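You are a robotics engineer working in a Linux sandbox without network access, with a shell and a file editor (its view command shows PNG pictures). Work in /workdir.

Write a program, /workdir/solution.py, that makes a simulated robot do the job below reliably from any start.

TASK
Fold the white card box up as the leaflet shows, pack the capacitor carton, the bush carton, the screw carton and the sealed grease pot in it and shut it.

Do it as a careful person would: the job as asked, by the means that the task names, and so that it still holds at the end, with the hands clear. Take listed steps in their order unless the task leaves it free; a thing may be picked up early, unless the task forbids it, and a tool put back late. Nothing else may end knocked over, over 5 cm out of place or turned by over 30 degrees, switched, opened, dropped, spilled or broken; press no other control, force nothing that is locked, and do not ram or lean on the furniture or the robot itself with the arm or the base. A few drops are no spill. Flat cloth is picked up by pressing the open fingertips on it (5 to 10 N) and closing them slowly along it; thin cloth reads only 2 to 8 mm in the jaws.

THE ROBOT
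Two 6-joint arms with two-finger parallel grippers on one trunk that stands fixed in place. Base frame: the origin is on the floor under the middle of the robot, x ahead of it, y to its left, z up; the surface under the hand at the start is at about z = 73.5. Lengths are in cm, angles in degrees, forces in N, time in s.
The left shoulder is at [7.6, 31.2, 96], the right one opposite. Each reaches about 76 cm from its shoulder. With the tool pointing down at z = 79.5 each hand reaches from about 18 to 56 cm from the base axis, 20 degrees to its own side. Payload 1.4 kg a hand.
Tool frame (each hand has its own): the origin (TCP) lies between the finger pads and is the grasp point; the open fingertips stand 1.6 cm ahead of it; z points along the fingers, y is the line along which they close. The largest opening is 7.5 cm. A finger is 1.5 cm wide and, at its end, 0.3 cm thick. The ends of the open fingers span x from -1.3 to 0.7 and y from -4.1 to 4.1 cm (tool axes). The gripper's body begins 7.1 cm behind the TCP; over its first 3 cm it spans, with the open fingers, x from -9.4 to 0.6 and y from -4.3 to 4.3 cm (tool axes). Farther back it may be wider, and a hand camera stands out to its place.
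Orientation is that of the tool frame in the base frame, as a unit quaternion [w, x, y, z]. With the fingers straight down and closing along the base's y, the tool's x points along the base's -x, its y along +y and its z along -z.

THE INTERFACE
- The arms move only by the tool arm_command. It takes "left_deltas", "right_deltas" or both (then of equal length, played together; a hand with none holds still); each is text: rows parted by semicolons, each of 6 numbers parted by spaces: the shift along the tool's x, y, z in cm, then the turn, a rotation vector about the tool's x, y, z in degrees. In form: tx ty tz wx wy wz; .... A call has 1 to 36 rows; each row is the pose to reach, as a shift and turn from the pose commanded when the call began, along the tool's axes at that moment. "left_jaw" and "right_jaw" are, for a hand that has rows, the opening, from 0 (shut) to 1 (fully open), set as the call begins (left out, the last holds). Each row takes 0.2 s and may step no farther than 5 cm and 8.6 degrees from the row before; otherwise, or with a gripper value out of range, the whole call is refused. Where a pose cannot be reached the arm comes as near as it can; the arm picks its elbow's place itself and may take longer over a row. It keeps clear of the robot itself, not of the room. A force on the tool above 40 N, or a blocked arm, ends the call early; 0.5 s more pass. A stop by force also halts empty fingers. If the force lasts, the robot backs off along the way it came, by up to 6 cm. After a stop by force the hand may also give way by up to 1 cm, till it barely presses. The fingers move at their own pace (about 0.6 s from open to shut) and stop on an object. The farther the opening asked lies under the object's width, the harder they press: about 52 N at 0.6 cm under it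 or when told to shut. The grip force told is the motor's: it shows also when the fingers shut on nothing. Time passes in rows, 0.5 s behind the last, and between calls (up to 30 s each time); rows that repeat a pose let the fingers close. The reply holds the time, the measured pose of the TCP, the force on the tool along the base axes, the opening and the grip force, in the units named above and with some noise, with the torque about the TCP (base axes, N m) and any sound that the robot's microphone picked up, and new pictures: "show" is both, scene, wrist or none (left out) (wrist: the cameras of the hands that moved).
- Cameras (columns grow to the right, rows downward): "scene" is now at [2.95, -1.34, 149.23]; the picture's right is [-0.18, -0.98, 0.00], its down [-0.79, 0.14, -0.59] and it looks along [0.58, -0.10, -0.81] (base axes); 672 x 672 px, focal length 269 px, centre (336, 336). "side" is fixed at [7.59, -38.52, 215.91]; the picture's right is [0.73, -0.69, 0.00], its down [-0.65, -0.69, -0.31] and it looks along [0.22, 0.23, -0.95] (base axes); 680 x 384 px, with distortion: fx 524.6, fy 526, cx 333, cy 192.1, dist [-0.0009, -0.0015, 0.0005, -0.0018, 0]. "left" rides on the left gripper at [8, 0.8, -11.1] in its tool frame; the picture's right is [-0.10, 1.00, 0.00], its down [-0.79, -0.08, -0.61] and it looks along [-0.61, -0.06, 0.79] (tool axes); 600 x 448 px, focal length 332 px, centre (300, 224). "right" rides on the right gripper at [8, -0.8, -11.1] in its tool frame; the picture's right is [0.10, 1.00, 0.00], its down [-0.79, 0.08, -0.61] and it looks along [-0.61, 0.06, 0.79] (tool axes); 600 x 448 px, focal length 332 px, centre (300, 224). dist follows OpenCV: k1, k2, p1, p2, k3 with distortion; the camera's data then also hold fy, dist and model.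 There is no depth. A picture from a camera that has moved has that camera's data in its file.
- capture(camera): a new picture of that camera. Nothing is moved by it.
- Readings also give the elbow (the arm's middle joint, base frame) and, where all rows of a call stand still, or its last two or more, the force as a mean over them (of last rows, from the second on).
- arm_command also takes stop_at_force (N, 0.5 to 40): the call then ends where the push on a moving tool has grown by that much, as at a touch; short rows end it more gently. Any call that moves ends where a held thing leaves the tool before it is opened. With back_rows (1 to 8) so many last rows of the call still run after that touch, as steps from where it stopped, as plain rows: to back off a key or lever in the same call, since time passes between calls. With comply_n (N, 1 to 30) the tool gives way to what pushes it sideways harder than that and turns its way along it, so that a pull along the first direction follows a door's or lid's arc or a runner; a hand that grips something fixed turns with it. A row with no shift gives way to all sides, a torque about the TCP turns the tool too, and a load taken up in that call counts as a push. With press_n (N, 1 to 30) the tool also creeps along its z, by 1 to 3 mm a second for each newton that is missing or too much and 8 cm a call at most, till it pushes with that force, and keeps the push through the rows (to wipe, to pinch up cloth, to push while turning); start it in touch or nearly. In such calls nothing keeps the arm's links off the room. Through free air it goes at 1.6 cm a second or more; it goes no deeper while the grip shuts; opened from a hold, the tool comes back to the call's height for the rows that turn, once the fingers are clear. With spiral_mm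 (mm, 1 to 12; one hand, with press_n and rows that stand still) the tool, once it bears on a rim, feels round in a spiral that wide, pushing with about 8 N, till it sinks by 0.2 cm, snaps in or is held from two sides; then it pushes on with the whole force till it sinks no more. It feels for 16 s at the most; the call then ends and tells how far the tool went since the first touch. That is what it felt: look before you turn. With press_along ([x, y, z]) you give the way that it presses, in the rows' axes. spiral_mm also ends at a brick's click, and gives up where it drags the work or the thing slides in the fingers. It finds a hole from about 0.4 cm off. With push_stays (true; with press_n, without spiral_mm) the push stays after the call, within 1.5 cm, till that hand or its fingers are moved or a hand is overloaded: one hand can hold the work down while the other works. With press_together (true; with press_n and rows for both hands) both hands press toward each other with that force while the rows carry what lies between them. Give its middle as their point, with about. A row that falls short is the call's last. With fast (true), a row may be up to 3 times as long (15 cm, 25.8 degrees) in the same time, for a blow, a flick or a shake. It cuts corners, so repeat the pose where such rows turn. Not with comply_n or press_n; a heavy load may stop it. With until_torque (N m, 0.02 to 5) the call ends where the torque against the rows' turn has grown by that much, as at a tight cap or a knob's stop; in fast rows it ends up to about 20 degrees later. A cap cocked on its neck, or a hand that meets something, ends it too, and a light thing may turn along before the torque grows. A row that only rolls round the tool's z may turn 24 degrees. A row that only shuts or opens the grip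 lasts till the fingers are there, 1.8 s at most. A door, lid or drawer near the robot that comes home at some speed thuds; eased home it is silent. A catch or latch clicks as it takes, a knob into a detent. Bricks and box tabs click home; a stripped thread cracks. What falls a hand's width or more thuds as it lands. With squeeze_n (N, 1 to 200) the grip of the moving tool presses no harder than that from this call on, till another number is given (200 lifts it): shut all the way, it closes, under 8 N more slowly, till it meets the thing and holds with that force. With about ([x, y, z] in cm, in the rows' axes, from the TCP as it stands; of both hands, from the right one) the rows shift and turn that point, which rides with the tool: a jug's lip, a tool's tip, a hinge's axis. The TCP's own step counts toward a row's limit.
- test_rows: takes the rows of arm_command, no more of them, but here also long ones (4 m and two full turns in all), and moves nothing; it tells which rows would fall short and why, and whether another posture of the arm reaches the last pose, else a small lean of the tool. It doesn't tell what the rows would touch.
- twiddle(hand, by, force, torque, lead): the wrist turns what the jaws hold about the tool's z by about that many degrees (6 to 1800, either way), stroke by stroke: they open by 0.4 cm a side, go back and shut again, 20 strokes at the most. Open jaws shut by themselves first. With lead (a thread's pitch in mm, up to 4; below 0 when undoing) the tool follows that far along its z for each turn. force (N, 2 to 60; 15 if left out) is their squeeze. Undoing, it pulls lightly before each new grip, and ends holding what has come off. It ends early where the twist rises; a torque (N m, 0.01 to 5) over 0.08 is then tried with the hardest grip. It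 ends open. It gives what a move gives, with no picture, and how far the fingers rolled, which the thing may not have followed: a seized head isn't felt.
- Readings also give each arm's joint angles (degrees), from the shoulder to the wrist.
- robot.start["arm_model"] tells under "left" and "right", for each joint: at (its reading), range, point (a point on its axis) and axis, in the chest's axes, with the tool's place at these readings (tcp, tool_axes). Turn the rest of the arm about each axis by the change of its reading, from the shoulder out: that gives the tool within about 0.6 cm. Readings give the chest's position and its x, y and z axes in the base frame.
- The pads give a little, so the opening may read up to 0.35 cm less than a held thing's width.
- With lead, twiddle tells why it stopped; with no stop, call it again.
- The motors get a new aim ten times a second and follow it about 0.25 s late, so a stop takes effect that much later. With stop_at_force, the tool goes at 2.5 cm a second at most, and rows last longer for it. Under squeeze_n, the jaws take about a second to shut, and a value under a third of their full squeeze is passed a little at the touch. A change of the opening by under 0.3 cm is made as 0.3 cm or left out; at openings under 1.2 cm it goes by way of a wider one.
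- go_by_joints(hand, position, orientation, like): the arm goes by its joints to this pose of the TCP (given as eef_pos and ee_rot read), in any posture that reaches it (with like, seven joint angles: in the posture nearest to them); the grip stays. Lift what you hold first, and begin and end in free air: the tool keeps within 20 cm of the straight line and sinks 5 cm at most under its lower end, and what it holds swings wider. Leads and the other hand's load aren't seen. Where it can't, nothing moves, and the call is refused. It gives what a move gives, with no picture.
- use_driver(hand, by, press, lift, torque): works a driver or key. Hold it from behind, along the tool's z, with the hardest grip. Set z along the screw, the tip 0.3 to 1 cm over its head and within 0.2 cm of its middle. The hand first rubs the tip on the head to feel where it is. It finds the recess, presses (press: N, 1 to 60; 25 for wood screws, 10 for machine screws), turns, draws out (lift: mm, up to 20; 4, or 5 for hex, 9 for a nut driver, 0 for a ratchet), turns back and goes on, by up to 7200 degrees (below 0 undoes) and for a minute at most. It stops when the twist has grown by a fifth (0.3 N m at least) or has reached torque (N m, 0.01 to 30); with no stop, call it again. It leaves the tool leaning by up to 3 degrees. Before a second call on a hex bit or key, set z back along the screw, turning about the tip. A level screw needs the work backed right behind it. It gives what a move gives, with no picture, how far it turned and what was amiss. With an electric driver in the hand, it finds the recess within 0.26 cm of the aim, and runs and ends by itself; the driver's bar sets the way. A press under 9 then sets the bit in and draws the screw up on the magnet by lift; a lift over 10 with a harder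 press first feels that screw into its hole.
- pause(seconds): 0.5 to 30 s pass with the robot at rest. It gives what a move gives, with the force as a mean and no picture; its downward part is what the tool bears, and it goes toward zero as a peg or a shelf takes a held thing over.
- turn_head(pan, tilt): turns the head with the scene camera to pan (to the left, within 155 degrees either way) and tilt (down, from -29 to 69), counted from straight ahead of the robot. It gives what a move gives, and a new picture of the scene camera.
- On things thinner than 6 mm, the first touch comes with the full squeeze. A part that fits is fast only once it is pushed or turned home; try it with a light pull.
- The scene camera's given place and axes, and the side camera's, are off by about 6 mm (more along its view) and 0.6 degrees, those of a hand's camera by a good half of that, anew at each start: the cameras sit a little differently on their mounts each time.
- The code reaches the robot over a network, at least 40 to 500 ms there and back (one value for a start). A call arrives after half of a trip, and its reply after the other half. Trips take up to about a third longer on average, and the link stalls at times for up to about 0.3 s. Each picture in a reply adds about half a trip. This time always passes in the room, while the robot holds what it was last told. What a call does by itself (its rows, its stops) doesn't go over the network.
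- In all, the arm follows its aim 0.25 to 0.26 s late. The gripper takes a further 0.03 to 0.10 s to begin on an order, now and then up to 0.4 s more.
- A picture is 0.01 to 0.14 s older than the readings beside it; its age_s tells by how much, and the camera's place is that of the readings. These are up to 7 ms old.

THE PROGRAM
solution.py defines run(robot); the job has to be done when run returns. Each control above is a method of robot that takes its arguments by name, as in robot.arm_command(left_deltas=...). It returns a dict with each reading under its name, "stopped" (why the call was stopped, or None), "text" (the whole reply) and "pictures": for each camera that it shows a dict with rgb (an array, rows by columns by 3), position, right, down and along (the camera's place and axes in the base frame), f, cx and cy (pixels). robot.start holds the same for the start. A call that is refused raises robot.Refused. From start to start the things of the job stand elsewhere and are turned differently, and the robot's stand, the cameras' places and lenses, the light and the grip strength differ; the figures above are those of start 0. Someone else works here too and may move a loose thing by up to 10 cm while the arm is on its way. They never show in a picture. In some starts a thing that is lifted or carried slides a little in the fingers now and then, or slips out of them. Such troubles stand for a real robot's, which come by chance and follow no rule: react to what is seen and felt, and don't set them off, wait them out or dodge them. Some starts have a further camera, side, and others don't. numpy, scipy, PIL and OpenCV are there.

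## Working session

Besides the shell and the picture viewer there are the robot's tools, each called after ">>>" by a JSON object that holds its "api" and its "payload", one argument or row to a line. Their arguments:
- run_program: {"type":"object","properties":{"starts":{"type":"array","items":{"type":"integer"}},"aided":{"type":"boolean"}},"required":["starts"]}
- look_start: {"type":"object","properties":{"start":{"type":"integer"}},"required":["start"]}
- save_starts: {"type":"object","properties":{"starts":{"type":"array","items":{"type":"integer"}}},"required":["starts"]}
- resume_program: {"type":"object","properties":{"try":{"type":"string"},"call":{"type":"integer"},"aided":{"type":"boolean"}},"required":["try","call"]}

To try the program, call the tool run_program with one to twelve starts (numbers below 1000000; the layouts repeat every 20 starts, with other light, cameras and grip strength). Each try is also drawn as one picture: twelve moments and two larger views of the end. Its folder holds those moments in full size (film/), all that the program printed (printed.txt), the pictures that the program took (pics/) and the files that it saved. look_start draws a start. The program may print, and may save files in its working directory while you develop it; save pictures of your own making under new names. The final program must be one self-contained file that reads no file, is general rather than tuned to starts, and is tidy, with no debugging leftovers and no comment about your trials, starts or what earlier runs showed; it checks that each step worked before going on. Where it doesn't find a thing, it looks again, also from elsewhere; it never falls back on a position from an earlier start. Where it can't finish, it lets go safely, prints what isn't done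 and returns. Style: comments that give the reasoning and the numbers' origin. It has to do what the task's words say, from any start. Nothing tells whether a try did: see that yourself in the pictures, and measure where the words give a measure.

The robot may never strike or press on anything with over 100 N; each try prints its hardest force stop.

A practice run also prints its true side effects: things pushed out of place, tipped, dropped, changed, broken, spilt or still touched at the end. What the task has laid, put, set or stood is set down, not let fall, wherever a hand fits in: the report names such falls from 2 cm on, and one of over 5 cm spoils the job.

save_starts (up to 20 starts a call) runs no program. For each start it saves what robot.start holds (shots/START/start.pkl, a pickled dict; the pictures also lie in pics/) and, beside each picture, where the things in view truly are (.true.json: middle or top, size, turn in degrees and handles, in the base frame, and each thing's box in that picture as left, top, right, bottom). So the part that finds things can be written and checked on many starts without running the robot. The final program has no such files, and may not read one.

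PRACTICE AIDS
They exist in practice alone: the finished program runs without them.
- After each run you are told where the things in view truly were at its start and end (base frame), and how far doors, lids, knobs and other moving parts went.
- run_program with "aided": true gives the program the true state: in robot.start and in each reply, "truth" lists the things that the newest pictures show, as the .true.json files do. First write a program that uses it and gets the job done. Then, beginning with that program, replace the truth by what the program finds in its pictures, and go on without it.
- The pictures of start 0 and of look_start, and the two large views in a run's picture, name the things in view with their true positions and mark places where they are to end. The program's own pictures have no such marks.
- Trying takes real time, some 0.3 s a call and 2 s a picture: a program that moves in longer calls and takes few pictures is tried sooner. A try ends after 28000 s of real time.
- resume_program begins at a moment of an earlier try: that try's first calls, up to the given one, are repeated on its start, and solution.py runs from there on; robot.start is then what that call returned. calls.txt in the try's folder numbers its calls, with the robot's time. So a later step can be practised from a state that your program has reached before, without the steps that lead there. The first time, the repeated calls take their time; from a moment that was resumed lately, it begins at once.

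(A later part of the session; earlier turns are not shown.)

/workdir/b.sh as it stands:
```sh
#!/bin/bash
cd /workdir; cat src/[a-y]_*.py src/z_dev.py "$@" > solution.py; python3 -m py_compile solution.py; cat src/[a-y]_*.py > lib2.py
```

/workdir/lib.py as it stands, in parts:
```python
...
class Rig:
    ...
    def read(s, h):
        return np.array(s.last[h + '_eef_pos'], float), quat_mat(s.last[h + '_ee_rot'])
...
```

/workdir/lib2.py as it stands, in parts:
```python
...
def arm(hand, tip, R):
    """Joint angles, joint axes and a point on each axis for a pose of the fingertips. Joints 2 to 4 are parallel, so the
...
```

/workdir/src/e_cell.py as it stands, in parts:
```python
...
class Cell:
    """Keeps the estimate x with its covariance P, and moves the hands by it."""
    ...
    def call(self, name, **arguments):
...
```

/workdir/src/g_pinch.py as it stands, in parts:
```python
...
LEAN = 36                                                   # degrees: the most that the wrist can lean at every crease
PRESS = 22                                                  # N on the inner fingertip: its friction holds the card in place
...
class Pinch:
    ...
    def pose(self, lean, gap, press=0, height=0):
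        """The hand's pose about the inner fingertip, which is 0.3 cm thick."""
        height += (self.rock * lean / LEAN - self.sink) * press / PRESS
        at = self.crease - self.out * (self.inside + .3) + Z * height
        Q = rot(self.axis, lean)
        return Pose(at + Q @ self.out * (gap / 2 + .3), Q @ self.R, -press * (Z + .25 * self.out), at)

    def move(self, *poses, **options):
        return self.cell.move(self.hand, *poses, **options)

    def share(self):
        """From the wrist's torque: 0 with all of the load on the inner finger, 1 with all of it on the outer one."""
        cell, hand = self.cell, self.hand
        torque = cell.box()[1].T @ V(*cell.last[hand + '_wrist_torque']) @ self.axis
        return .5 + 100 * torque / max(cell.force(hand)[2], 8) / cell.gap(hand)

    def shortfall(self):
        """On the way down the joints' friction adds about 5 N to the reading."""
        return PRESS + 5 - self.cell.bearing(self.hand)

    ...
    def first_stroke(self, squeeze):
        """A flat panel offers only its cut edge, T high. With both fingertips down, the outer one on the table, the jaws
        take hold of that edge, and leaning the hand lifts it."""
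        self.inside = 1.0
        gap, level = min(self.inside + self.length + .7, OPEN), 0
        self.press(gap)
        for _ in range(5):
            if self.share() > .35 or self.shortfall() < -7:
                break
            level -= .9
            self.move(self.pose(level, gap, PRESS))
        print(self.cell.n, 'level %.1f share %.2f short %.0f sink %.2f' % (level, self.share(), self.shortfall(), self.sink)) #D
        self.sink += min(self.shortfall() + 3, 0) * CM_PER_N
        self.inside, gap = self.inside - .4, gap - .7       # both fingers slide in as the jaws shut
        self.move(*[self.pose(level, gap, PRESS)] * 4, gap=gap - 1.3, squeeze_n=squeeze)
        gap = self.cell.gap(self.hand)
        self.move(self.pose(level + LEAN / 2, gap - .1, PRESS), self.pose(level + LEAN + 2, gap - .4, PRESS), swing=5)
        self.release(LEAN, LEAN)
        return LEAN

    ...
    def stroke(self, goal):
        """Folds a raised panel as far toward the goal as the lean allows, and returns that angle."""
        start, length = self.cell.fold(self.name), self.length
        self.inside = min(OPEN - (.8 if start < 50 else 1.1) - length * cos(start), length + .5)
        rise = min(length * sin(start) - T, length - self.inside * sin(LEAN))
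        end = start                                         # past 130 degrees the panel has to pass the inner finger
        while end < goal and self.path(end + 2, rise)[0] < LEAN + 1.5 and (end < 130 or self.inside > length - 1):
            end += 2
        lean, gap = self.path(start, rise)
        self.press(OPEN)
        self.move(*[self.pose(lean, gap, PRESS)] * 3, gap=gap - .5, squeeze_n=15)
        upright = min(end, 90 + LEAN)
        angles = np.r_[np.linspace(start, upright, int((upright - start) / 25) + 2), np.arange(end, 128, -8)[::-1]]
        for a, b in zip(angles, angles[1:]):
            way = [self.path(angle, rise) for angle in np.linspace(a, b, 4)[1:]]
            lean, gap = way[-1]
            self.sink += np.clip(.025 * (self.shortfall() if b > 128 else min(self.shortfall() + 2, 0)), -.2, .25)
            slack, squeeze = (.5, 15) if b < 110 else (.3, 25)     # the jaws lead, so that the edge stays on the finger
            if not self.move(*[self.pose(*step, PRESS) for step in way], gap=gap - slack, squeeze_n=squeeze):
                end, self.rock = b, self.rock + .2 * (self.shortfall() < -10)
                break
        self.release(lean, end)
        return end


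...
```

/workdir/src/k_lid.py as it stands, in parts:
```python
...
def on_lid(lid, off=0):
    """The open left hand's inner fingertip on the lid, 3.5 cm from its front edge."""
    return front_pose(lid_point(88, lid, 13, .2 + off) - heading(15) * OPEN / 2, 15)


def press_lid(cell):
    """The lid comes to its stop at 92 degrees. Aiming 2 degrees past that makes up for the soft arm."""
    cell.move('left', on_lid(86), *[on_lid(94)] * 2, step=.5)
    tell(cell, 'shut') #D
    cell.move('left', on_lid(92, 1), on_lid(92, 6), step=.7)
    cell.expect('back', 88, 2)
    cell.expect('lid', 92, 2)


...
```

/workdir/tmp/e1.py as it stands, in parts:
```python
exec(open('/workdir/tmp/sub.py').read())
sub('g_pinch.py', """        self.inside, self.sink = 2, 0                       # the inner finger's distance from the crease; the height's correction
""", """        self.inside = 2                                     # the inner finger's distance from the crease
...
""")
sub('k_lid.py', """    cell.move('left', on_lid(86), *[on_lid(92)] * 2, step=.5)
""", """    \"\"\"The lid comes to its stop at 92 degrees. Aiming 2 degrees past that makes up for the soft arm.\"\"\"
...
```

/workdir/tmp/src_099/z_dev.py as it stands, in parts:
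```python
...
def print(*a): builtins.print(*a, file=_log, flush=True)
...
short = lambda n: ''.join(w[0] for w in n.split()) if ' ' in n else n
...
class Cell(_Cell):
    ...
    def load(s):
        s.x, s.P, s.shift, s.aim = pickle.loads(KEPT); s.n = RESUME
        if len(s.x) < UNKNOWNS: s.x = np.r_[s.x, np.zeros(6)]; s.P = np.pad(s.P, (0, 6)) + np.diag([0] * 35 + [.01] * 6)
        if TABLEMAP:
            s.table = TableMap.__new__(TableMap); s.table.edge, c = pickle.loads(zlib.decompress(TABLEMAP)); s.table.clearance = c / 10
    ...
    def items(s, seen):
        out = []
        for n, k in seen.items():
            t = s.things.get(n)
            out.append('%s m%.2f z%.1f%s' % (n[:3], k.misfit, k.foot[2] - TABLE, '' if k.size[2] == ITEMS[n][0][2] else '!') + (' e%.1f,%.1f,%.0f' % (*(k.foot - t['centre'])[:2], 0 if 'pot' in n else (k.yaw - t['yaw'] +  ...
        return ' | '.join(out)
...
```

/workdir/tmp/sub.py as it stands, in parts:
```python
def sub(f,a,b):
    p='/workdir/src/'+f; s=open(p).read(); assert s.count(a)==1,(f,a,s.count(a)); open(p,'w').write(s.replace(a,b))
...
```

```bash
cd /workdir && awk '($1>=49 && $1<=77) || ($1>=476 && $1<=499)' runs/100_start135/forces.txt; grep -E "cal|level" runs/100_start135/log.txt | cut -c1-150;  awk '($1>=283 && $1<=288)' runs/100_start139/forces.txt; grep -B3 -A3 " 286 " runs/100_start139/log.txt | cut -c1-150
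```

```text
50 r tip [-11.64  -0.01   1.96] F [4. 1. 1.] gap 7.11 grip 0
51 r tip [-10.66   0.24  -0.24] F [-2. -1. 27.] gap 7.06 grip 0
52 r tip [-10.68   0.24  -0.3 ] F [-3. -1. 27.] gap 7.06 grip 0
53 r tip [-10.77   0.23  -0.28] F [ 2. -1. 27.] gap 7.06 grip 0
54 r tip [-11.06   0.24  -0.28] F [-5. -2. 27.] gap 6.41 grip 17
55 r tip [-13.76  -0.27   2.28] F [ 4. -0. 11.] gap 6.36 grip 0
56 r tip [-0.46  0.21  6.69] F [ 0. -0. -2.] gap 7.48 grip 0
59 r tip [-12.08  -0.     7.18] F [ 1. -0.  0.] gap 7.48 grip 0
60 r tip [-12.03  -0.16   2.47] F [13.  3.  1.] gap 7.17 grip 0
61 r tip [-10.6    0.03  -0.12] F [-7. -1. 24.] gap 7.14 grip 0
62 r tip [-10.64   0.13  -0.2 ] F [-0. -2. 24.] gap 7.14 grip 0
63 r tip [-10.84  -0.01  -0.18] F [-2. -1. 23.] gap 6.50 grip 16
64 r tip [-12.8   -0.22   1.77] F [9. 2. 2.] gap 7.08 grip 0
65 r tip [-0.62 -0.06  7.3 ] F [-2.  1. -4.] gap 7.50 grip 0
68 r tip [-11.88  -0.01   6.94] F [-13.  -3.  -1.] gap 7.50 grip 0
69 r tip [-12.14  -0.02   2.02] F [ 7.  1. -0.] gap 7.11 grip 0
70 r tip [-11.33   0.11  -0.08] F [-4. -2. 23.] gap 7.06 grip 0
71 r tip [-11.32   0.13  -0.11] F [-6. -1. 25.] gap 7.06 grip 0
72 r tip [-11.35   0.12  -0.15] F [-4. -1. 24.] gap 7.06 grip 0
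73 r tip [-11.38   0.11  -0.19] F [-8. -2. 25.] gap 7.06 grip 0
74 r tip [-11.47   0.13  -0.17] F [-0. -2. 25.] gap 7.06 grip 0
75 r tip [-11.61   0.12  -0.19] F [-4. -1. 27.] gap 5.74 grip 19
76 r tip [-15.81  -0.49   3.37] F [3. 1. 3.] gap 5.07 grip 0
77 r tip [0.08 0.17 7.23] F [-1. -0. -3.] gap 7.50 grip 0
478 r tip [-10.7   23.63   1.64] F [-2.  1.  1.] gap 6.30 grip 0
479 r tip [-9.63 23.54 -0.25] F [-2. -0. 26.] gap 6.27 grip 0
480 r tip [-9.7  23.42 -0.26] F [-6.  2. 27.] gap 6.27 grip 0
481 r tip [-9.77 23.38 -0.34] F [ 1. -1. 25.] gap 6.27 grip 0
482 r tip [-9.97 23.42 -0.27] F [-6.  1. 26.] gap 5.57 grip 17
483 r tip [-11.49  23.85   1.27] F [ 6. -2.  1.] gap 5.57 grip 0
484 r tip [-0.5  23.61  7.33] F [-2.  1. -4.] gap 7.48 grip 0
487 r tip [-8.75 19.9  10.04] F [ 0. -0.  2.] gap 7.48 grip 0
490 r tip [-11.74  23.15   6.92] F [-7.  2. -2.] gap 7.48 grip 0
491 r tip [-11.59  23.76   2.38] F [11. -4.  2.] gap 6.16 grip 0
492 r tip [-10.12  23.51  -0.17] F [-6.  1. 23.] gap 6.13 grip 0
493 r tip [-10.1   23.5   -0.21] F [-4. -0. 25.] gap 6.13 grip 0
494 r tip [-10.14  23.47  -0.22] F [-2.  1. 24.] gap 6.13 grip 0
495 r tip [-10.23  23.5   -0.27] F [-7.  1. 24.] gap 6.13 grip 0
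496 r tip [-10.28  23.31  -0.34] F [-3.  1. 23.] gap 6.16 grip 0
497 r tip [-10.44  23.39  -0.27] F [-1. -0. 24.] gap 5.35 grip 21
498 r tip [-13.78  24.39   3.  ] F [ 2.  0. 14.] gap 5.82 grip 0
499 r tip [ 0.24 23.28  6.34] F [ 0. -0. -3.] gap 7.50 grip 0
11 cal right [-0.41  0.43 -0.31] [ 0.11 -0.11 -0.32 -3.91 -0.5  -1.56] 0.87 [] boxerr 0.0 -0.1 -1.5 m158
36 cal left [-0.28  0.14  0.23] [-0.16  0.12 -0.18 -1.02 -1.    0.76] 0.85 [] boxerr -0.1 -0.2 -0.1 m168
53 level -1.8 share 1.27 short 0 sink 0.00
62 level -0.9 share 1.15 short 3 sink 0.00
74 level -2.7 share 1.16 short 2 sink 0.13
162 level -2.7 share 0.73 short -2 sink 0.00
343 level -1.8 share 0.80 short -0 sink 0.00
353 level -1.8 share 0.59 short -1 sink 0.00
481 level -1.8 share 1.15 short 2 sink 0.00
496 level -2.7 share 1.07 short 4 sink 0.13
510 level -3.6 share 0.92 short 4 sink 0.27
561 level -4.5 share -0.23 short -0 sink 0.00
610 level -0.9 share 0.55 short 2 sink 0.00
284 r tip [ -4.09 -11.68   7.41] F [ 1. -0. -3.] gap 4.16 grip 0
285 r tip [-9.11 -5.98  2.69] F [8. 1. 1.] gap 5.97 grip 0
286 r tip [-8.93 -6.01  2.75] F [-7. -2. -2.] gap 2.70 grip 0
287 r tip [-9.45 -7.76  7.78] F [ 6.  3. -0.] gap 6.01 grip 0
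288 r tip [ 0.08 15.94 10.2 ] F [-1.  0. -1.] gap 6.01 grip 0
245 place [ 40.7 -19.5 180. ] off [0.07 0.51 0.43]
251 pin left [ 0.13 -2.   19.8 ] [ 2.48 -7.8  -0.07]
273 pin left [ 0.08 -5.7  18.5 ] [  3.35 -18.46  -0.06]
   ! 286 stopped in row 1 (left hand): the force on the tool passed its limit at 40 N (the readings []
304 near back ok +14 (17, 17) 0.7 [nb 95/95] boxerr 0.2 0.1 0.4 m154
306 far back ok +2 (23, 25) 0.5 [fb 89/90] boxerr 0.2 0.0 0.4 m153
311 near front ok +5 (15, 17) 0.7 [nf 89/90] boxerr 0.2 0.1 0.3 m101
```

```bash
cd /workdir && python3 - <<'EOF'
import pickle,glob,numpy as np
np.set_printoptions(precision=2,suppress=True)
for f in sorted(glob.glob('runs/100_start139/s2[4-9]?.pkl')+glob.glob('runs/100_start139/s3[01]?.pkl')):
    s=pickle.load(open(f,'rb')); l=s['last']
    print(f[-8:], s['hand'], s['tbox'], 'L', l['left_eef_pos'], l['left_ft_force'], 'R', l['right_ft_force'], {k:round(v) for k,v in s['true'].items() if abs(v)>2})
EOF
sed -n '270,290p' runs/100_start139/calls.txt | cut -c1-220; awk '($1>=268 && $1<=293)' runs/100_start139/forces.txt
```

```text
s245.pkl right [ 40.7 -20.  179. ] L [28.44, 47.75, 99.38] [0.0, -0.4, -0.4] R [-3.2, -0.8, -0.1] {'near front': -3, 'near': 83, 'near back': -4, 'far front': -4, 'far': 83, 'far back': -4}
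s249.pkl left [ 40.7 -20.  179. ] L [39.41, -11.94, 83.49] [-0.1, 0.6, 2.0] R [-0.5, 1.1, -0.2] {'near front': -3, 'near': 83, 'near back': -4, 'far front': -4, 'far': 83, 'far back': -4}
s254.pkl right [ 40.7 -20.  179. ] L [38.79, -11.42, 75.02] [-0.5, 3.8, 19.3] R [-1.5, 0.0, 1.6] {'near front': -3, 'near': 83, 'near back': -4, 'far front': -4, 'far': 83, 'far back': -4}
s261.pkl right [ 40.7 -20.1 179. ] L [38.78, -11.42, 75.03] [0.0, 3.8, 19.6] R [-3.2, 0.2, 0.5] {'near front': -3, 'near': 77, 'near back': 97, 'far front': -4, 'far': 83, 'far back': -4}
s271.pkl left [ 40.7 -20.2 179. ] L [38.61, -0.81, 83.13] [-2.3, 1.3, 1.4] R [-1.3, 0.2, 0.9] {'near front': -3, 'near': 77, 'near back': 96, 'far front': -4, 'far': 78, 'far back': 90}
s276.pkl right [ 40.7 -20.4 179. ] L [38.21, -0.79, 74.69] [0.7, 6.0, 19.1] R [-1.7, -1.5, 0.2] {'near front': -3, 'near': 77, 'near back': 96, 'far front': -4, 'far': 78, 'far back': 90}
s283.pkl right [ 40.7 -20.4 179. ] L [38.23, -0.84, 74.69] [0.8, 6.0, 19.7] R [-5.8, -3.0, 0.3] {'near front': 90, 'near': 77, 'near back': 96, 'far front': -4, 'far': 78, 'far back': 90}
s292.pkl right [ 36.2 -21.3 165. ] L [28.5, 47.82, 99.3] [-1.3, -0.4, 0.0] R [0.2, 0.0, -1.2] {'near front': 90, 'near': 77, 'near back': 95, 'far front': 84, 'far': 71, 'far back': 90}
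s295.pkl right [ 36.2 -21.3 165. ] L [28.5, 47.83, 99.31] [-0.9, -0.5, -0.3] R [3.3, 0.4, 0.5] {'near front': 90, 'near': 77, 'near back': 95, 'far front': 84, 'far': 71, 'far back': 90}
s298.pkl right [ 36.2 -21.3 165. ] L [28.51, 47.83, 99.31] [-0.5, 0.0, -0.9] R [2.6, -0.1, -1.2] {'near front': 90, 'near': 77, 'near back': 95, 'far front': 84, 'far': 71, 'far back': 90}
s301.pkl right [ 36.2 -21.3 165. ] L [28.51, 47.83, 99.32] [-0.3, 0.8, -1.0] R [-1.0, -1.0, 0.2] {'near front': 90, 'near': 77, 'near back': 95, 'far front': 84, 'far': 71, 'far back': 90}
s304.pkl right [ 36.2 -21.3 165. ] L [28.51, 47.83, 99.32] [0.2, -0.4, 0.3] R [1.7, 1.5, -0.3] {'near front': 90, 'near': 77, 'near back': 95, 'far front': 84, 'far': 71, 'far back': 90}
s306.pkl right [ 36.2 -21.3 165. ] L [28.51, 47.83, 99.32] [0.0, 0.5, 0.2] R [1.4, 1.5, -0.9] {'near front': 90, 'near': 77, 'near back': 95, 'far front': 84, 'far': 71, 'far back': 90}
s308.pkl right [ 36.2 -21.3 165. ] L [28.51, 47.83, 99.32] [0.2, -0.1, 0.3] R [2.0, 0.6, -1.1] {'near front': 90, 'near': 77, 'near back': 95, 'far front': 84, 'far': 71, 'far back': 90}
s311.pkl right [ 36.2 -21.3 165. ] L [28.51, 47.83, 99.32] [0.8, 1.1, 0.3] R [-2.0, -1.5, 0.1] {'near front': 90, 'near': 77, 'near back': 95, 'far front': 84, 'far': 71, 'far back': 90}
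s313.pkl right [ 36.2 -21.3 165. ] L [28.51, 47.83, 99.32] [-0.1, 0.2, -0.5] R [-1.8, -1.9, 0.4] {'near front': 90, 'near': 77, 'near back': 95, 'far front': 84, 'far': 71, 'far back': 90}
s316.pkl right [ 36.2 -21.3 165. ] L [28.51, 47.83, 99.32] [-0.4, 0.2, -0.7] R [-4.1, -1.3, -0.3] {'near front': 90, 'near': 77, 'near back': 95, 'far front': 84, 'far': 71, 'far back': 90}
s319.pkl right [ 36.2 -21.3 165. ] L [28.51, 47.84, 99.32] [-0.3, 0.1, 0.0] R [1.6, 1.4, -1.7] {'near front': 90, 'near': 77, 'near back': 95, 'far front': 84, 'far': 71, 'far back': 90}
270 487.5 s pause
271 487.6 s capture
272 489.1 s arm_command
273 491.9 s arm_command
274 496.5 s arm_command
275 498.3 s pause
276 498.4 s capture
277 504.5 s arm_command
278 507.7 s arm_command
279 512.5 s arm_command
280 514.9 s arm_command
281 517.5 s arm_command
282 519.4 s pause
283 519.5 s capture
284 525.5 s arm_command
285 528.8 s arm_command
286 531.2 s arm_command
287 533.2 s arm_command
288 537.6 s arm_command
289 539.8 s arm_command
290 545.4 s arm_command
268 r tip [ 0.02 15.94 10.03] F [ 1. -0. -0.] gap 5.99 grip 0
269 l tip [  3.   -18.24   8.26] F [-0. -0.  3.] gap 0.00 grip 39
272 l tip [  2.96 -18.3    2.89] F [ 2. -2.  3.] gap 0.00 grip 38
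273 l tip [  3.35 -18.46  -0.06] F [ 0. -6. 18.] gap 0.00 grip 39
274 r tip [  9.47 -13.18   7.33] F [-0. -1.  1.] gap 3.89 grip 0
277 r tip [  4.13 -12.26   7.21] F [-0.  1. -4.] gap 3.89 grip 0
278 r tip [ 9.07 -6.04  2.53] F [ 2.  2. -0.] gap 5.99 grip 0
279 r tip [ 9.09 -5.9   2.54] F [-2. -1.  1.] gap 1.31 grip 0
280 r tip [ 9.2  -7.68  7.64] F [ 0.  1. -2.] gap 5.95 grip 0
281 r tip [ -9.97 -13.45   7.65] F [7. 2. 0.] gap 4.16 grip 0
284 r tip [ -4.09 -11.68   7.41] F [ 1. -0. -3.] gap 4.16 grip 0
285 r tip [-9.11 -5.98  2.69] F [8. 1. 1.] gap 5.97 grip 0
286 r tip [-8.93 -6.01  2.75] F [-7. -2. -2.] gap 2.70 grip 0
287 r tip [-9.45 -7.76  7.78] F [ 6.  3. -0.] gap 6.01 grip 0
288 r tip [ 0.08 15.94 10.2 ] F [-1.  0. -1.] gap 6.01 grip 0
289 l tip [  2.64 -16.85   4.75] F [-6.  3. -4.] gap 0.00 grip 38
290 l tip [ 13.74 -68.31  24.13] F [ 3.  3. -3.] gap 0.00 grip 39
293 r tip [ 5.24  8.02 10.24] F [-5. -0.  1.] gap 7.50 grip 0
```

```bash
cd /workdir && cat r.sh; cat > exp/spike139.py <<'EOF'
def run(robot):
    s = robot.start
    builtins.print(s['text'][:1500])
    for k in range(2):
        o = robot.capture(camera='scene')
        t = o.get('truth'); t = t.get('things', t) if isinstance(t, dict) else t
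        builtins.print([(x['name'][-18:], x['centre'], x.get('yaw'), x.get('now')) for x in t if 'card' in x['name']])
        o = robot.pause(seconds=1)
        builtins.print(o['left_eef_pos'], o['left_ft_force'], o['right_eef_pos'], o['right_ft_force'], o['right_opening'])
    robot.capture(camera='left'); robot.capture(camera='right')
EOF
./b.sh exp/spike139.py
```

```text
#!/bin/bash
# r.sh <run prefix> <call> files... : build a solution that resumes with the estimate kept at that call
cd /workdir; D=$(ls -d runs/$1*); N=$2; shift; shift
python3 - <<P
import pickle
import os
open('tmp/kept.py','w').write('KEPT = %r\nRESUME = $N\nTABLEMAP = %r\n' % (open('$D/k%03d.pkl' % $N,'rb').read(), open('$D/table.z','rb').read() if os.path.exists('$D/table.z') else None))
P
./b.sh tmp/kept.py "$@"
```

>>> {"api": "resume_program", "payload": {
  "try": "100_start139",
  "call": 286,
  "aided": true
}}

```text
start 139: the program crashed; ended at 531 s after 1 calls; force stops 2, the hardest at 45 N; side effects: kitbox inner is still touched; kitbox left front ear is still touched; picture: runs/101_start139/film.png
truly, at the start (base frame, cm): white card box middle [50.0, -22.2, 73.6], turned -178.0 degrees; capacitor carton middle [59.8, 15.7, 75.8], turned -100.0 degrees; white card box inside top [50.0, -22.4, 73.8], turned -178.0 degrees; bush carton middle [52.6, 9.9, 75.7], turned -100.0 degrees; screw carton middle [49.0, 17.7, 75.6], turned -100.0 degrees; sealed grease pot middle [42.8, 11.7, 75.7], turned -100.0 degrees; white card box right front ear middle [37.8, -11.4, 73.6], turned to -0.0 degrees (shut 90.0, open 0.0); white card box right side middle [38.2, -22.6, 73.6], turned to 0.0 degrees (shut 90.0, open 0.0); white card box front wall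 middle [49.6, -10.9, 73.6], turned to -0.0 degrees (shut 90.0, open 0.0); white card box right back ear middle [38.6, -33.9, 73.6], turned to 0.0 degrees (shut 90.0, open 0.0); white card box wall top middle [49.5, -7.9, 73.6], turned to -0.0 degrees (shut 90.0, open 0.0); white card box inner wall middle [49.4, -5.0, 73.6], turned to -0.0 degrees (shut 90.0, open 0.0); white card box back wall middle [50.4, -33.6, 73.6], turned to -0.0 degrees (shut 90.0, open 0.0); white card box right lid wing middle [40.0, -45.1, 73.6], turned to 0.0 degrees (shut 90.0, open 0.0); white card box left front ear middle [61.4, -10.6, 73.6], turned to -0.0 degrees (shut 90.0, open 0.0); white card box left side middle [61.8, -21.8, 73.6], turned to 0.0 degrees (shut 90.0, open 0.0)
truly, at the end (base frame, cm): white card box middle [36.2, -21.3, 73.7], turned 165.0 degrees; capacitor carton middle [59.8, 15.7, 75.8], turned -100.0 degrees; white card box inside top [36.2, -21.5, 73.8], turned 165.0 degrees; bush carton middle [52.6, 9.9, 75.7], turned -100.0 degrees; screw carton middle [49.0, 17.7, 75.6], turned -100.0 degrees; sealed grease pot middle [42.8, 11.7, 75.7], turned -100.0 degrees; white card box left front ear middle [45.7, -16.1, 77.3], turned to 108.0 degrees (shut 90.0, open 0.0); white card box inner wall middle [40.6, -4.6, 73.7], turned to 0.0 degrees (shut 90.0, open 0.0); white card box wall top middle [39.9, -7.5, 73.7], turned to -0.0 degrees (shut 90.0, open 0.0); white card box front wall middle [39.1, -10.4, 73.7], turned to 0.0 degrees (shut 90.0, open 0.0); white card box left side middle [46.2, -24.0, 76.0], turned to 64.0 degrees (shut 90.0, open 0.0); white card box right front ear middle [31.7, -11.5, 76.9], turned to 89.9 degrees (shut 90.0, open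 0.0); white card box left back ear middle [41.5, -31.4, 77.3], turned to 89.5 degrees (shut 90.0, open 0.0); spares board middle [51.8, 13.6, 74.1], turned -100.0 degrees; white card box right side middle [26.8, -18.8, 76.2], turned to 77.0 degrees (shut 90.0, open 0.0); white card box back wall middle [33.3, -32.3, 73.6], turned to 0.0 degrees (shut 90.0, open 0.0)
truly, parts that move: white card box right front ear turns from 90 (shut) to 0 (open) degrees: -0 at the start, -19.5 to 166 on the way, 89.9 at the end; white card box right side turns from 90 (shut) to 0 (open) degrees: 0 at the start, 0 to 145.3 on the way, 77 at the end; white card box front wall turns from 90 (shut) to 0 (open) degrees: -0 at the start, -0.2 to 0.3 on the way, 0 at the end; white card box right back ear turns from 90 (shut) to 0 (open) degrees: 0 at the start, -19.7 to 170.1 on the way, 95.8 at the end; white card box wall top turns from 90 (shut) to 0 (open) degrees: -0 at the start, -0.1 to -0 on the way, -0 at the end; white card box inner wall turns from 90 (shut) to 0 (open) degrees: -0 at the start, -0 to 0.1 on the way, 0 at the end; white card box back wall turns from 90 (shut) to 0 (open) degrees: -0 at the start, -0.4 to 0.1 on the way, 0 at the end; white card box right lid wing turns from 90 (shut) to 0 (open) degrees: 0 at the start, 0 to 0 on the way, 0 at the end
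clock: 531.2
left_eef_pos: [37.88, -1.15, 75.09]
left_ee_rot: [-0.032, -0.008, 0.927, -0.373]
left_ft_force: [-4.9, 1.1, 2.3]
left_mean force: [0.68, 5.78, 18.77]
left_wrist_torque: [-0.08, 0.01, 0.03]
left_opening: 0.0
left_gripper_force: 38.8
left_joint angles: [27.9, 51.2, 0.0, 100.8, 6.8, 50.5, 36.6]
left_elbow: [25.9, 19.4, 112.51]
right_eef_pos: [49.81, -13.8, 78.49]
right_ee_rot: [-0.168, 0.699, -0.689, -0.092]
right_ft_force: [6.1, 2.4, -2.2]
right_mean force: [-1.92, 0.14, 0.36]
right_wrist_torque: [0.0, 0.07, 0.02]
right_opening: 2.7
right_gripper_force: 0.0
right_joint angles: [18.8, 44.6, 0.0, 87.7, 34.7, 72.0, -69.9]
right_elbow: [25.51, -23.41, 114.81]
right joints allow a turn about the tool's z of: [190.0, -40.0]
chest position: [-0.0, 0.01, 96.0]
chest axes: [[1.0, 0.0, 0.0], [0.0, 1.0, 0.0], [0.0, 0.0, 1.0]]
head pan, tilt: [-10.0, 60.1]
stops so far: 2, the hardest at 45 N
stopped in row 1 (left hand): the force on the tool passed its limit at 40 N (the readings are from after the stop); the commanded pose is now the measured one
Traceback (most recent call last):
  File "solution.py", line 2122, in run
    builtins.print([(x['name'][-18:], x['centre'], x.get('yaw'), x.get('now')) for x in t if 'card' in x['name']])
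                                      ~^^^^^^^^^^
KeyError: 'centre'
```

```bash
cd /workdir && cat > exp/spike139.py <<'EOF'
def run(robot):
    cell = Cell(robot); cell.allow = 9
    hold = '; '.join(['0 0 0 0 0 0'] * 3)
    def show(t):
        cell.call('capture', camera='scene'); cell.call('capture', camera='right')
        l = cell.last
        builtins.print(t, cell.tbox, {short(k): round(v, 1) for k, v in cell.true.items() if abs(v) > .5}, 'L', l['left_eef_pos'], l['left_ft_force'], 'R', l['right_eef_pos'], l['right_ft_force'], l['right_opening'], l['right_gripper_force'], (l['stopped'] or '')[:60])
    show('start')
    for g in (5, 4.2, 3.5, 2.9, 2.3, 1.8, 1.4):
        cell.call('arm_command', right_deltas=hold, right_jaw=g / 7.5)
        show(g)
EOF
./b.sh exp/spike139.py
```

```text
(no output)
```

>>> {"api": "resume_program", "payload": {
  "try": "100_start139",
  "call": 285,
  "aided": true
}}

```text
start 139: the program ran to its end; ended at 551 s after 23 calls; force stops 1, the hardest at 45 N; side effects: kitbox inner is still touched; kitbox left side is still touched; kitbox left front ear is still touched; picture: runs/102_start139/film.png
truly, at the start (base frame, cm): white card box middle [50.0, -22.2, 73.6], turned -178.0 degrees; capacitor carton middle [59.8, 15.7, 75.8], turned -100.0 degrees; white card box inside top [50.0, -22.4, 73.8], turned -178.0 degrees; bush carton middle [52.6, 9.9, 75.7], turned -100.0 degrees; screw carton middle [49.0, 17.7, 75.6], turned -100.0 degrees; sealed grease pot middle [42.8, 11.7, 75.7], turned -100.0 degrees; white card box right front ear middle [37.8, -11.4, 73.6], turned to -0.0 degrees (shut 90.0, open 0.0); white card box right side middle [38.2, -22.6, 73.6], turned to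 0.0 degrees (shut 90.0, open 0.0); white card box front wall middle [49.6, -10.9, 73.6], turned to -0.0 degrees (shut 90.0, open 0.0); white card box right back ear middle [38.6, -33.9, 73.6], turned to 0.0 degrees (shut 90.0, open 0.0); white card box wall top middle [49.5, -7.9, 73.6], turned to -0.0 degrees (shut 90.0, open 0.0); white card box inner wall middle [49.4, -5.0, 73.6], turned to -0.0 degrees (shut 90.0, open 0.0); white card box back wall middle [50.4, -33.6, 73.6], turned to -0.0 degrees (shut 90.0, open 0.0); white card box right lid wing middle [40.0, -45.1, 73.6], turned to 0.0 degrees (shut 90.0, open 0.0); white card box left front ear middle [61.4, -10.6, 73.6], turned to -0.0 degrees (shut 90.0, open 0.0); white card box left side middle [61.8, -21.8, 73.6], turned to 0.0 degrees (shut 90.0, open 0.0)
truly, at the end (base frame, cm): white card box middle [40.6, -20.5, 73.7], turned 179.0 degrees; capacitor carton middle [59.8, 15.7, 75.8], turned -100.0 degrees; white card box inside top [40.6, -20.7, 73.8], turned 179.0 degrees; bush carton middle [52.6, 9.9, 75.7], turned -100.0 degrees; screw carton middle [49.0, 17.7, 75.6], turned -100.0 degrees; sealed grease pot middle [42.8, 11.7, 75.7], turned -100.0 degrees; white card box left front ear middle [49.3, -15.3, 76.4], turned to 164.4 degrees (shut 90.0, open 0.0); white card box inner wall middle [41.0, -3.3, 73.6], turned to 0.1 degrees (shut 90.0, open 0.0); white card box left side middle [49.9, -20.8, 76.3], turned to 85.1 degrees (shut 90.0, open 0.0); white card box wall top middle [40.9, -6.2, 73.6], turned to -0.1 degrees (shut 90.0, open 0.0); white card box front wall middle [40.9, -9.2, 73.7], turned to -0.0 degrees (shut 90.0, open 0.0); white card box right front ear middle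 [33.9, -12.0, 76.9], turned to 90.2 degrees (shut 90.0, open 0.0); white card box left back ear middle [46.8, -29.0, 76.5], turned to 90.3 degrees (shut 90.0, open 0.0); white card box back wall middle [40.3, -31.9, 73.7], turned to -0.0 degrees (shut 90.0, open 0.0); white card box right side middle [30.8, -20.3, 76.2], turned to 76.6 degrees (shut 90.0, open 0.0); spares board middle [51.8, 13.6, 74.1], turned -100.0 degrees
truly, parts that move: white card box right front ear turns from 90 (shut) to 0 (open) degrees: -0 at the start, -19.5 to 166 on the way, 90.2 at the end; white card box right side turns from 90 (shut) to 0 (open) degrees: 0 at the start, 0 to 145.3 on the way, 76.6 at the end; white card box front wall turns from 90 (shut) to 0 (open) degrees: -0 at the start, -0.2 to 0.3 on the way, -0 at the end; white card box right back ear turns from 90 (shut) to 0 (open) degrees: 0 at the start, -19.7 to 170.1 on the way, 95.8 at the end; white card box wall top turns from 90 (shut) to 0 (open) degrees: -0 at the start, -0.1 to -0 on the way, -0.1 at the end; white card box inner wall turns from 90 (shut) to 0 (open) degrees: -0 at the start, -0 to 0.1 on the way, 0.1 at the end; white card box back wall turns from 90 (shut) to 0 (open) degrees: -0 at the start, -0.4 to 0.1 on the way, -0 at the end; white card box right lid wing turns from 90 (shut) to 0 (open) degrees: 0 at the start, 0 to 0 on the way, 0 at the end
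start [ 40.6 -20.5 179. ] {'ff': 133.9, 'far': 80.3, 'nf': 90.2, 'fb': 90.3, 'near': 76.6} L [38.22, -0.89, 74.68] [-0.3, 5.3, 18.1] R [49.98, -13.84, 78.48] [-8.2, -1.8, 1.5] 5.97 0.2 
5 [ 40.6 -20.5 179. ] {'ff': 135.3, 'far': 77.4, 'nf': 90.2, 'fb': 90.3, 'near': 76.6} L [38.22, -0.89, 74.68] [1.2, 5.2, 18.3] R [49.88, -13.87, 78.4] [2.9, 2.3, -0.6] 5.07 0.1 
4.2 [ 40.6 -20.5 179. ] {'ff': 137.6, 'far': 74.9, 'nf': 90.2, 'fb': 90.3, 'near': 76.6} L [38.22, -0.89, 74.68] [1.1, 4.8, 19.2] R [49.86, -13.89, 78.35] [3.5, 1.4, -1.4] 4.17 0.2 
3.5 [ 40.6 -20.5 179. ] {'ff': 141.5, 'far': 75.6, 'nf': 90.2, 'fb': 90.3, 'near': 76.6} L [38.22, -0.89, 74.68] [0.3, 5.0, 18.2] R [49.91, -13.94, 78.33] [3.8, 0.9, -0.1] 3.48 0.4 
2.9 [ 40.6 -20.5 179. ] {'ff': 146.0, 'far': 77.5, 'nf': 90.2, 'fb': 90.3, 'near': 76.6} L [38.22, -0.9, 74.68] [1.1, 5.0, 18.5] R [49.93, -13.91, 78.34] [2.5, 1.2, -0.2] 2.92 0.1 
2.3 [ 40.6 -20.5 179. ] {'ff': 151.8, 'far': 80.0, 'nf': 90.2, 'fb': 90.3, 'near': 76.6} L [38.22, -0.9, 74.68] [1.2, 5.4, 18.3] R [50.01, -13.96, 78.44] [-3.3, 0.1, -0.2] 2.35 0.0 
1.8 [ 40.6 -20.5 179. ] {'ff': 158.8, 'far': 82.7, 'nf': 90.2, 'fb': 90.3, 'near': 76.6} L [38.22, -0.9, 74.68] [0.4, 5.0, 18.4] R [50.04, -13.96, 78.48] [-2.2, -0.8, 0.8] 1.76 0.5 
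1.4 [ 40.6 -20.5 179. ] {'ff': 164.4, 'far': 85.1, 'nf': 90.2, 'fb': 90.3, 'near': 76.6} L [38.22, -0.9, 74.68] [0.4, 5.9, 19.0] R [50.04, -13.99, 78.46] [2.9, 1.3, 1.0] 1.33 0.9
```

```bash
cd /workdir && cat > tmp/e2.py <<'EOF'
exec(open('/workdir/tmp/sub.py').read())
sub('k_lid.py', """    \"\"\"The lid comes to its stop at 92 degrees. Aiming 2 degrees past that makes up for the soft arm.\"\"\"
    cell.move('left', on_lid(86), *[on_lid(94)] * 2, step=.5)
""", """    \"\"\"With the back wall at 88 degrees the lid is level at 92. One more makes up for the soft arm.\"\"\"
    cell.move('left', on_lid(86), *[on_lid(93)] * 2, step=.5)
""")
sub('g_pinch.py', """    def share(self):
""", """    def lean_over(self, *poses, **options):
        \"\"\"If the fingertip is a few millimetres off, leaning drives it down till the robot stops. The next stroke allows for that.\"\"\"
        done = self.move(*poses, **options)
        self.rock += .25 * (self.shortfall() < -10)
        return done

    def share(self):
""")
sub('g_pinch.py', """        self.move(self.pose(level + LEAN / 2, gap - .1, PRESS), self.pose(level + LEAN + 2, gap - .4, PRESS), swing=5)
""", """        self.lean_over(self.pose(level + LEAN / 2, gap - .1, PRESS), self.pose(level + LEAN + 2, gap - .4, PRESS), swing=5)
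""")
sub('g_pinch.py', """            if not self.move(*[self.pose(*step, PRESS) for step in way], gap=gap - slack, squeeze_n=squeeze):
                end, self.rock = b, self.rock + .2 * (self.shortfall() < -10)
""", """            if not self.lean_over(*[self.pose(*step, PRESS) for step in way], gap=gap - slack, squeeze_n=squeeze):
                end = b
""")
EOF
python3 tmp/e2.py && ./b.sh && cat src/d_vis.py src/d_wroom.py
```

```text
# ---------------------------------------------------------------------------------------------------------------------
# Fitting the card to a picture
# ---------------------------------------------------------------------------------------------------------------------

RANDOM = np.random.default_rng(0)


class Picture:
    """White card and brown table differ most in the blue channel and in warmth, which is log(red / blue) counted from
    that of the brightest tenth of the picture. Warmth depends neither on shade nor on the camera's colour cast."""

    def __init__(self, pic):
        self.rgb, self.f, self.c = pic['rgb'], pic['f'], V(pic['cx'] - .5, pic['cy'] - .5)
        self.pos = V(*pic['position'])
        self.axes = Rotation.from_matrix(np.column_stack([pic['right'], pic['down'], pic['along']])).as_matrix()
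        image = self.rgb.astype('f') + 4
        self.blue = cv2.GaussianBlur(image[..., 2], (0, 0), .7)
        self.white = np.percentile(self.blue, 90)
        image = cv2.GaussianBlur(image, (0, 0), 1)
        self.warm = np.log(image[..., 0] / image[..., 2])
        self.warm -= np.median(self.warm[self.blue >= self.white])
        self.free = np.ones(self.blue.shape, np.uint8)

    def pixels(self, points):
        """Where points given in the camera's axes show."""
        return points[..., :2] / np.maximum(points[..., 2:], .5) * self.f + self.c

    def hide(self, corners):
        """Leaves out the part of the picture that a solid with these corners covers, with 9 pixels to spare."""
        hull = cv2.convexHull(np.round(self.pixels(corners)).astype(np.int32))
        cv2.fillPoly(self.free, [hull], 0)
        cv2.polylines(self.free, [hull], True, 0, 18)

    def is_free(self, pixels):
        columns, rows = np.moveaxis(pixels.reshape(len(pixels), -1, 2).astype('f'), -1, 0)
        return cv2.remap(self.free, columns, rows, cv2.INTER_NEAREST).reshape(pixels.shape[:-1]) > 0


def stacked(angles):
    return [np.array(part) for part in zip(*panel_poses(angles).values())]


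def first_hit(eye, rays, Rs, ts):
    """The number of the first panel along each ray, or -1."""
    eyes, rays = np.einsum('pji,pj->pi', Rs, eye - ts), np.einsum('pji,nj->pni', Rs, rays)
    face = np.where(eyes[:, 2] > T / 2, T, 0)
    depth = (face - eyes[:, 2])[:, None] / np.where(abs(rays[..., 2]) < 1e-6, 1e-6, rays[..., 2])
    hit = (depth > 0) & (panel_at(eyes[:, None, :2] + depth[..., None] * rays[..., :2]) == np.arange(len(Rs))[:, None])
    return np.where(hit.any(0), np.where(hit, depth, np.inf).argmin(0), -1)


def edge_points(eye, axes, angles, chosen, face):
    """The chosen edge points, at the given height in the card, in the axes of a camera that is given in the box frame."""
    Rs, ts = (part[EDGE_PANEL[chosen]] for part in stacked(angles))
    return (np.einsum('nij,nj->ni', Rs, np.c_[EDGE_XY[chosen], face]) + ts - eye) @ axes


def steps_along(pic, pixels, normals, reach):
    """For each pixel, the offsets along its normal of the three likeliest steps from card to ground, or 1e4 for none.
    A step is a drop by a tenth at least, from something white to something that is warmer or much darker."""
    offsets = np.arange(-reach - 4, reach + 8.1, .5)
    line = (pixels[:, None] + normals[:, None] * offsets[:, None]).astype('f')
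    blue, warm = (cv2.remap(layer, line[..., 0], line[..., 1], cv2.INTER_LINEAR, borderValue=np.nan) for layer in (pic.blue, pic.warm))

    def at(profile, shift):
        return profile[..., 8 + int(2 * shift):len(offsets) - 16 + int(2 * shift)]

    before, drop, after = (np.nan_to_num(at(blue, shift - 1) - at(blue, shift + 1)) for shift in (-.5, 0, .5))
    inside = at(blue, -3)
    is_step = ((drop >= before) & (drop > after) & (drop > .1 * inside) & (inside > .25 * pic.white) & (at(warm, -4) < .25)
               & ((at(warm, 2) - at(warm, -4) > .08) | (at(blue, 2) < .6 * inside)) & at(pic.is_free(line), 0))
    strength = drop / np.nan_to_num(inside, nan=1) / (1 + (at(offsets, 0) / reach) ** 2)
    peaks = at(offsets, 0) + .25 * (before - after) / np.minimum(before - 2 * drop + after, -1e-6)
    return np.take_along_axis(np.where(is_step, peaks, 1e4), np.argsort(np.where(is_step, -strength, 1), 1)[:, :3], 1)


def find_edges(pic, eye, axes, angles, reach):
    """The edge points that should show, with their faces, pixels, outward normals, steps found nearby, and weights.
    An edge shows against the table, or against other card where its own dark cut face is 2 pixels wide."""
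    Rs, ts = stacked(angles)
    face = np.where(np.einsum('pj,pj->p', Rs[:, :, 2], eye - ts) > T / 2, T, 0)[EDGE_PANEL]
    points = edge_points(eye, axes, angles, slice(None), face)
    pixels, zeros = pic.pixels(points), np.zeros(len(points))

    def image_of(shift):
        return pic.pixels(points + np.einsum('nij,nj->ni', Rs[EDGE_PANEL], shift) @ axes) - pixels

    def panel_beside(offset):
        return first_hit(eye, np.c_[(pixels + offset * normals - pic.c) / pic.f, zeros + 1] @ axes.T, Rs, ts)

    along = 7 * image_of(np.c_[.05 * EDGE_DIR, zeros])
    spacing = np.linalg.norm(along, axis=1) + 1e-9
    normals = along[:, ::-1] * (1, -1) / spacing[:, None]
    normals *= np.sign((image_of(np.c_[.05 * EDGE_DIR[:, ::-1] * (1, -1), zeros]) * normals).sum(1))[:, None]
    cut_face = (image_of(np.c_[zeros, zeros, T - 2 * face]) * normals).sum(1)
    shown = np.flatnonzero((points[:, 2] > 3) & pic.is_free(pixels + 3 * normals) & pic.is_free(pixels - 3 * normals)
                           & (panel_beside(-2.5) == EDGE_PANEL) & ((panel_beside(2) < 0) | (cut_face > 1.8)))
    if len(shown) == 0:
        return None
    pixels, normals = pixels[shown], normals[shown]
    return shown, face[shown], pixels, normals, steps_along(pic, pixels, normals, reach), np.minimum(spacing[shown] / 4, 1)


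def fit_edges(pic, scene, count):
    """Robust least squares over count unknowns of unit spread, for which scene(z) gives camera and folds. The search
    narrows from 40 pixels to 4, and the wide rounds set out from many places, since parallel edges are easily mixed up.
    Returns the unknowns, their covariance, and for each panel how many edge points were found and how many were due."""
    z = np.zeros(count)
    for reach, tries in ((40, 60), (12, 12), (4, 1)):
        found = find_edges(pic, *scene(z), reach)
        if found is None:
            return z, np.eye(count), dict.fromkeys(NAMES, (0, 0))
        shown, face, pixels, normals, steps, weights = found
        J = np.array([((pic.pixels(edge_points(*scene(z + dz), shown, face)) - pixels) * normals).sum(1) * 100
                      for dz in np.eye(count) * .01]).T
        moves = RANDOM.normal(size=(tries, count)) * reach / 40
        moves[0] = 0
        for scale in np.geomspace(reach / 4, max(reach / 20, .8), 10):
            errors = steps - (moves @ J.T)[..., None]
            errors = np.take_along_axis(errors, abs(errors).argmin(2)[..., None], 2)[..., 0]
            trust = 1 / (1 + (errors / scale) ** 2)
            w = weights / 4 * (trust / scale) ** 2          # neighbouring points err alike, so four count as one
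            H = np.einsum('tn,ni,nj->tij', w, J, J, optimize=True) + np.eye(count)
            score = (weights / 4 * trust).sum(1) - ((z + moves) ** 2).sum(1) / 2
            moves += np.linalg.solve(H, ((w * errors) @ J - z - moves)[..., None])[..., 0]
        best = score.argmax()
        z = z + moves[best]
    good, panels = abs(errors[best]) < 1.5, EDGE_PANEL[shown]
    return z, np.linalg.inv(H[best]), {name: (int(good[panels == k].sum()), int((panels == k).sum())) for k, name in enumerate(NAMES)}


def find_tip(pic, guess):
    """The topmost point of a dark finger that reaches from below into the white card round the guessed pixel, or None."""
    left, top = np.round(guess).astype(int) - 26
    patch = cv2.resize(pic.rgb[top:top + 52, left:left + 52, 0].astype('f'), None, fx=4, fy=4, interpolation=cv2.INTER_CUBIC)
    dark, light = np.percentile(patch[-24:], 8), np.percentile(patch, 80)
    mask = (patch < min(dark + .4 * (light - dark), 2 * dark + 10)).astype(np.uint8)
    _, labels, stats, _ = cv2.connectedComponentsWithStats(mask)
    fingers = [k for k, (_, y, _, height, area) in enumerate(stats) if k and y > 4 and y + height == len(patch) and area > 600]
    if light < dark + 30 or len(fingers) != 1:
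        return None
    finger = labels == fingers[0]
    row = np.argmax(finger.sum(1) >= 8)
    columns = np.flatnonzero(finger[row + 5])
    return V(left + (columns.mean() + .5) / 4 - .5, top + row / 4 - .5) if len(columns) <= 40 else None


# ---------------------------------------------------------------------------------------------------------------------
# The table from above
# ---------------------------------------------------------------------------------------------------------------------

ROUND = np.array([(cos(a), sin(a)) for a in np.arange(0, 360, 15)])
GRID = .5                                                   # cm per cell of the map
GRID_XY = np.stack(np.meshgrid(np.arange(10, 90, GRID), np.arange(-80, 55, GRID), indexing='ij'), -1)


def disc(cm):
    return cv2.getStructuringElement(cv2.MORPH_ELLIPSE, (2 * int(cm / GRID) + 1,) * 2)


class TableMap:
    """The head camera's picture laid on the table's plane: where the card lies, what stands round it, where the table ends."""

    def __init__(self, pic):
        self.eye = pic.pos
        u = pic.pixels((np.dstack([GRID_XY, np.full(GRID_XY.shape[:2], TABLE)]) - pic.pos) @ pic.axes).astype('f')
        self.green, blue, self.warm = (cv2.remap(layer, u[..., 0], u[..., 1], cv2.INTER_LINEAR)
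                                       for layer in (pic.rgb[..., 1].astype('f'), pic.blue, pic.warm))
        self.white = ((self.warm < .22) & (blue > .3 * pic.white)).astype('f')

    def shadow(self, corners, box):
        """The cells that the card hides from the camera, in a square of 80 cm round its middle."""
        mask = np.zeros((161, 161), np.uint8)
        origin = V(*box[:2], TABLE)
        for points in corners:
            rays = points @ rot(Z, box[2]).T + origin - self.eye
            flat = self.eye + rays * ((TABLE - self.eye[2]) / rays[:, 2:]) - origin
            cv2.fillPoly(mask, [np.round(16 * (flat[:, 1::-1] / GRID + 80)).astype(np.int32)], 1, shift=4)
        return mask

    def find_card(self, angles, yaws):
        """The pose (x, y, yaw) at which the card's shape is most white inside and least white just outside, and that contrast."""
        corners = panel_corners(angles)
        box = V(42, -15, 0)
        for _ in range(2):
            found = []
            for yaw in yaws:
                inside = self.shadow(corners, V(*box[:2], yaw))
                ring = cv2.dilate(inside, disc(2.5)) - inside
                score = cv2.filter2D(self.white, -1, inside / inside.sum() - ring / ring.sum(), borderType=cv2.BORDER_REPLICATE)
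                found.append((score.max(), *GRID_XY.reshape(-1, 2)[score.argmax()], yaw))
            contrast, *box = max(found)
            yaws = box[2] + np.arange(-5, 6)
        return V(*box), contrast

    def find_room(self, angles, box):
        """Maps what is in the way. The leaflet and the board are both much lighter than the table."""
        i, j = np.round((box[:2] - GRID_XY[0, 0]) / GRID).astype(int)
        card = np.pad(np.zeros(self.white.shape, np.uint8), 80)
        card[i:i + 161, j:j + 161] = self.shadow(panel_corners(angles), box)
        card = card[80:-80, 80:-80]
        covered = cv2.dilate(card, disc(1.5)) > 0
        wood = np.median(self.green[(cv2.dilate(card, disc(8)) > 0) & ~covered & (self.warm > .3)])
        light = ((self.green > wood + .42 * (np.median(self.green[card > 0]) - wood)) & ~covered).astype(np.uint8)
        self.edge = self.front_edge((self.green < .6 * wood) | (self.warm < .2), covered | (light > 0), box[0])
        light[GRID_XY[..., 0] < self.edge - 2] = 0
        light = cv2.morphologyEx(cv2.morphologyEx(light, cv2.MORPH_CLOSE, disc(1)), cv2.MORPH_OPEN, disc(1.5))
        self.clearance = GRID * cv2.distanceTransform(1 - light, cv2.DIST_L2, 5)

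    def front_edge(self, dark, hidden, limit):
        """The x at which the wood ends, at the dark gap under the top or at the robot's own mount. The robot stands square
        to the table. The camera also sees the top's front face, which looks like up to 3 cm more of it."""
        columns = abs(GRID_XY[0, :, 1] + 15) < 40
        for row in range(int((limit - GRID_XY[0, 0, 0]) / GRID), 0, -1):
            seen = columns & ~hidden[row]
            if dark[row, seen].sum() > .6 * max(seen.sum(), 20):
                return GRID_XY[row, 0, 0] + 3
        return GRID_XY[0, 0, 0]

    def room_at(self, xy):
        ij = np.clip(np.round((xy - GRID_XY[0, 0]) / GRID).astype(int), 0, V(*self.clearance.shape).astype(int) - 1)
        return self.clearance[ij[..., 0], ij[..., 1]]
```

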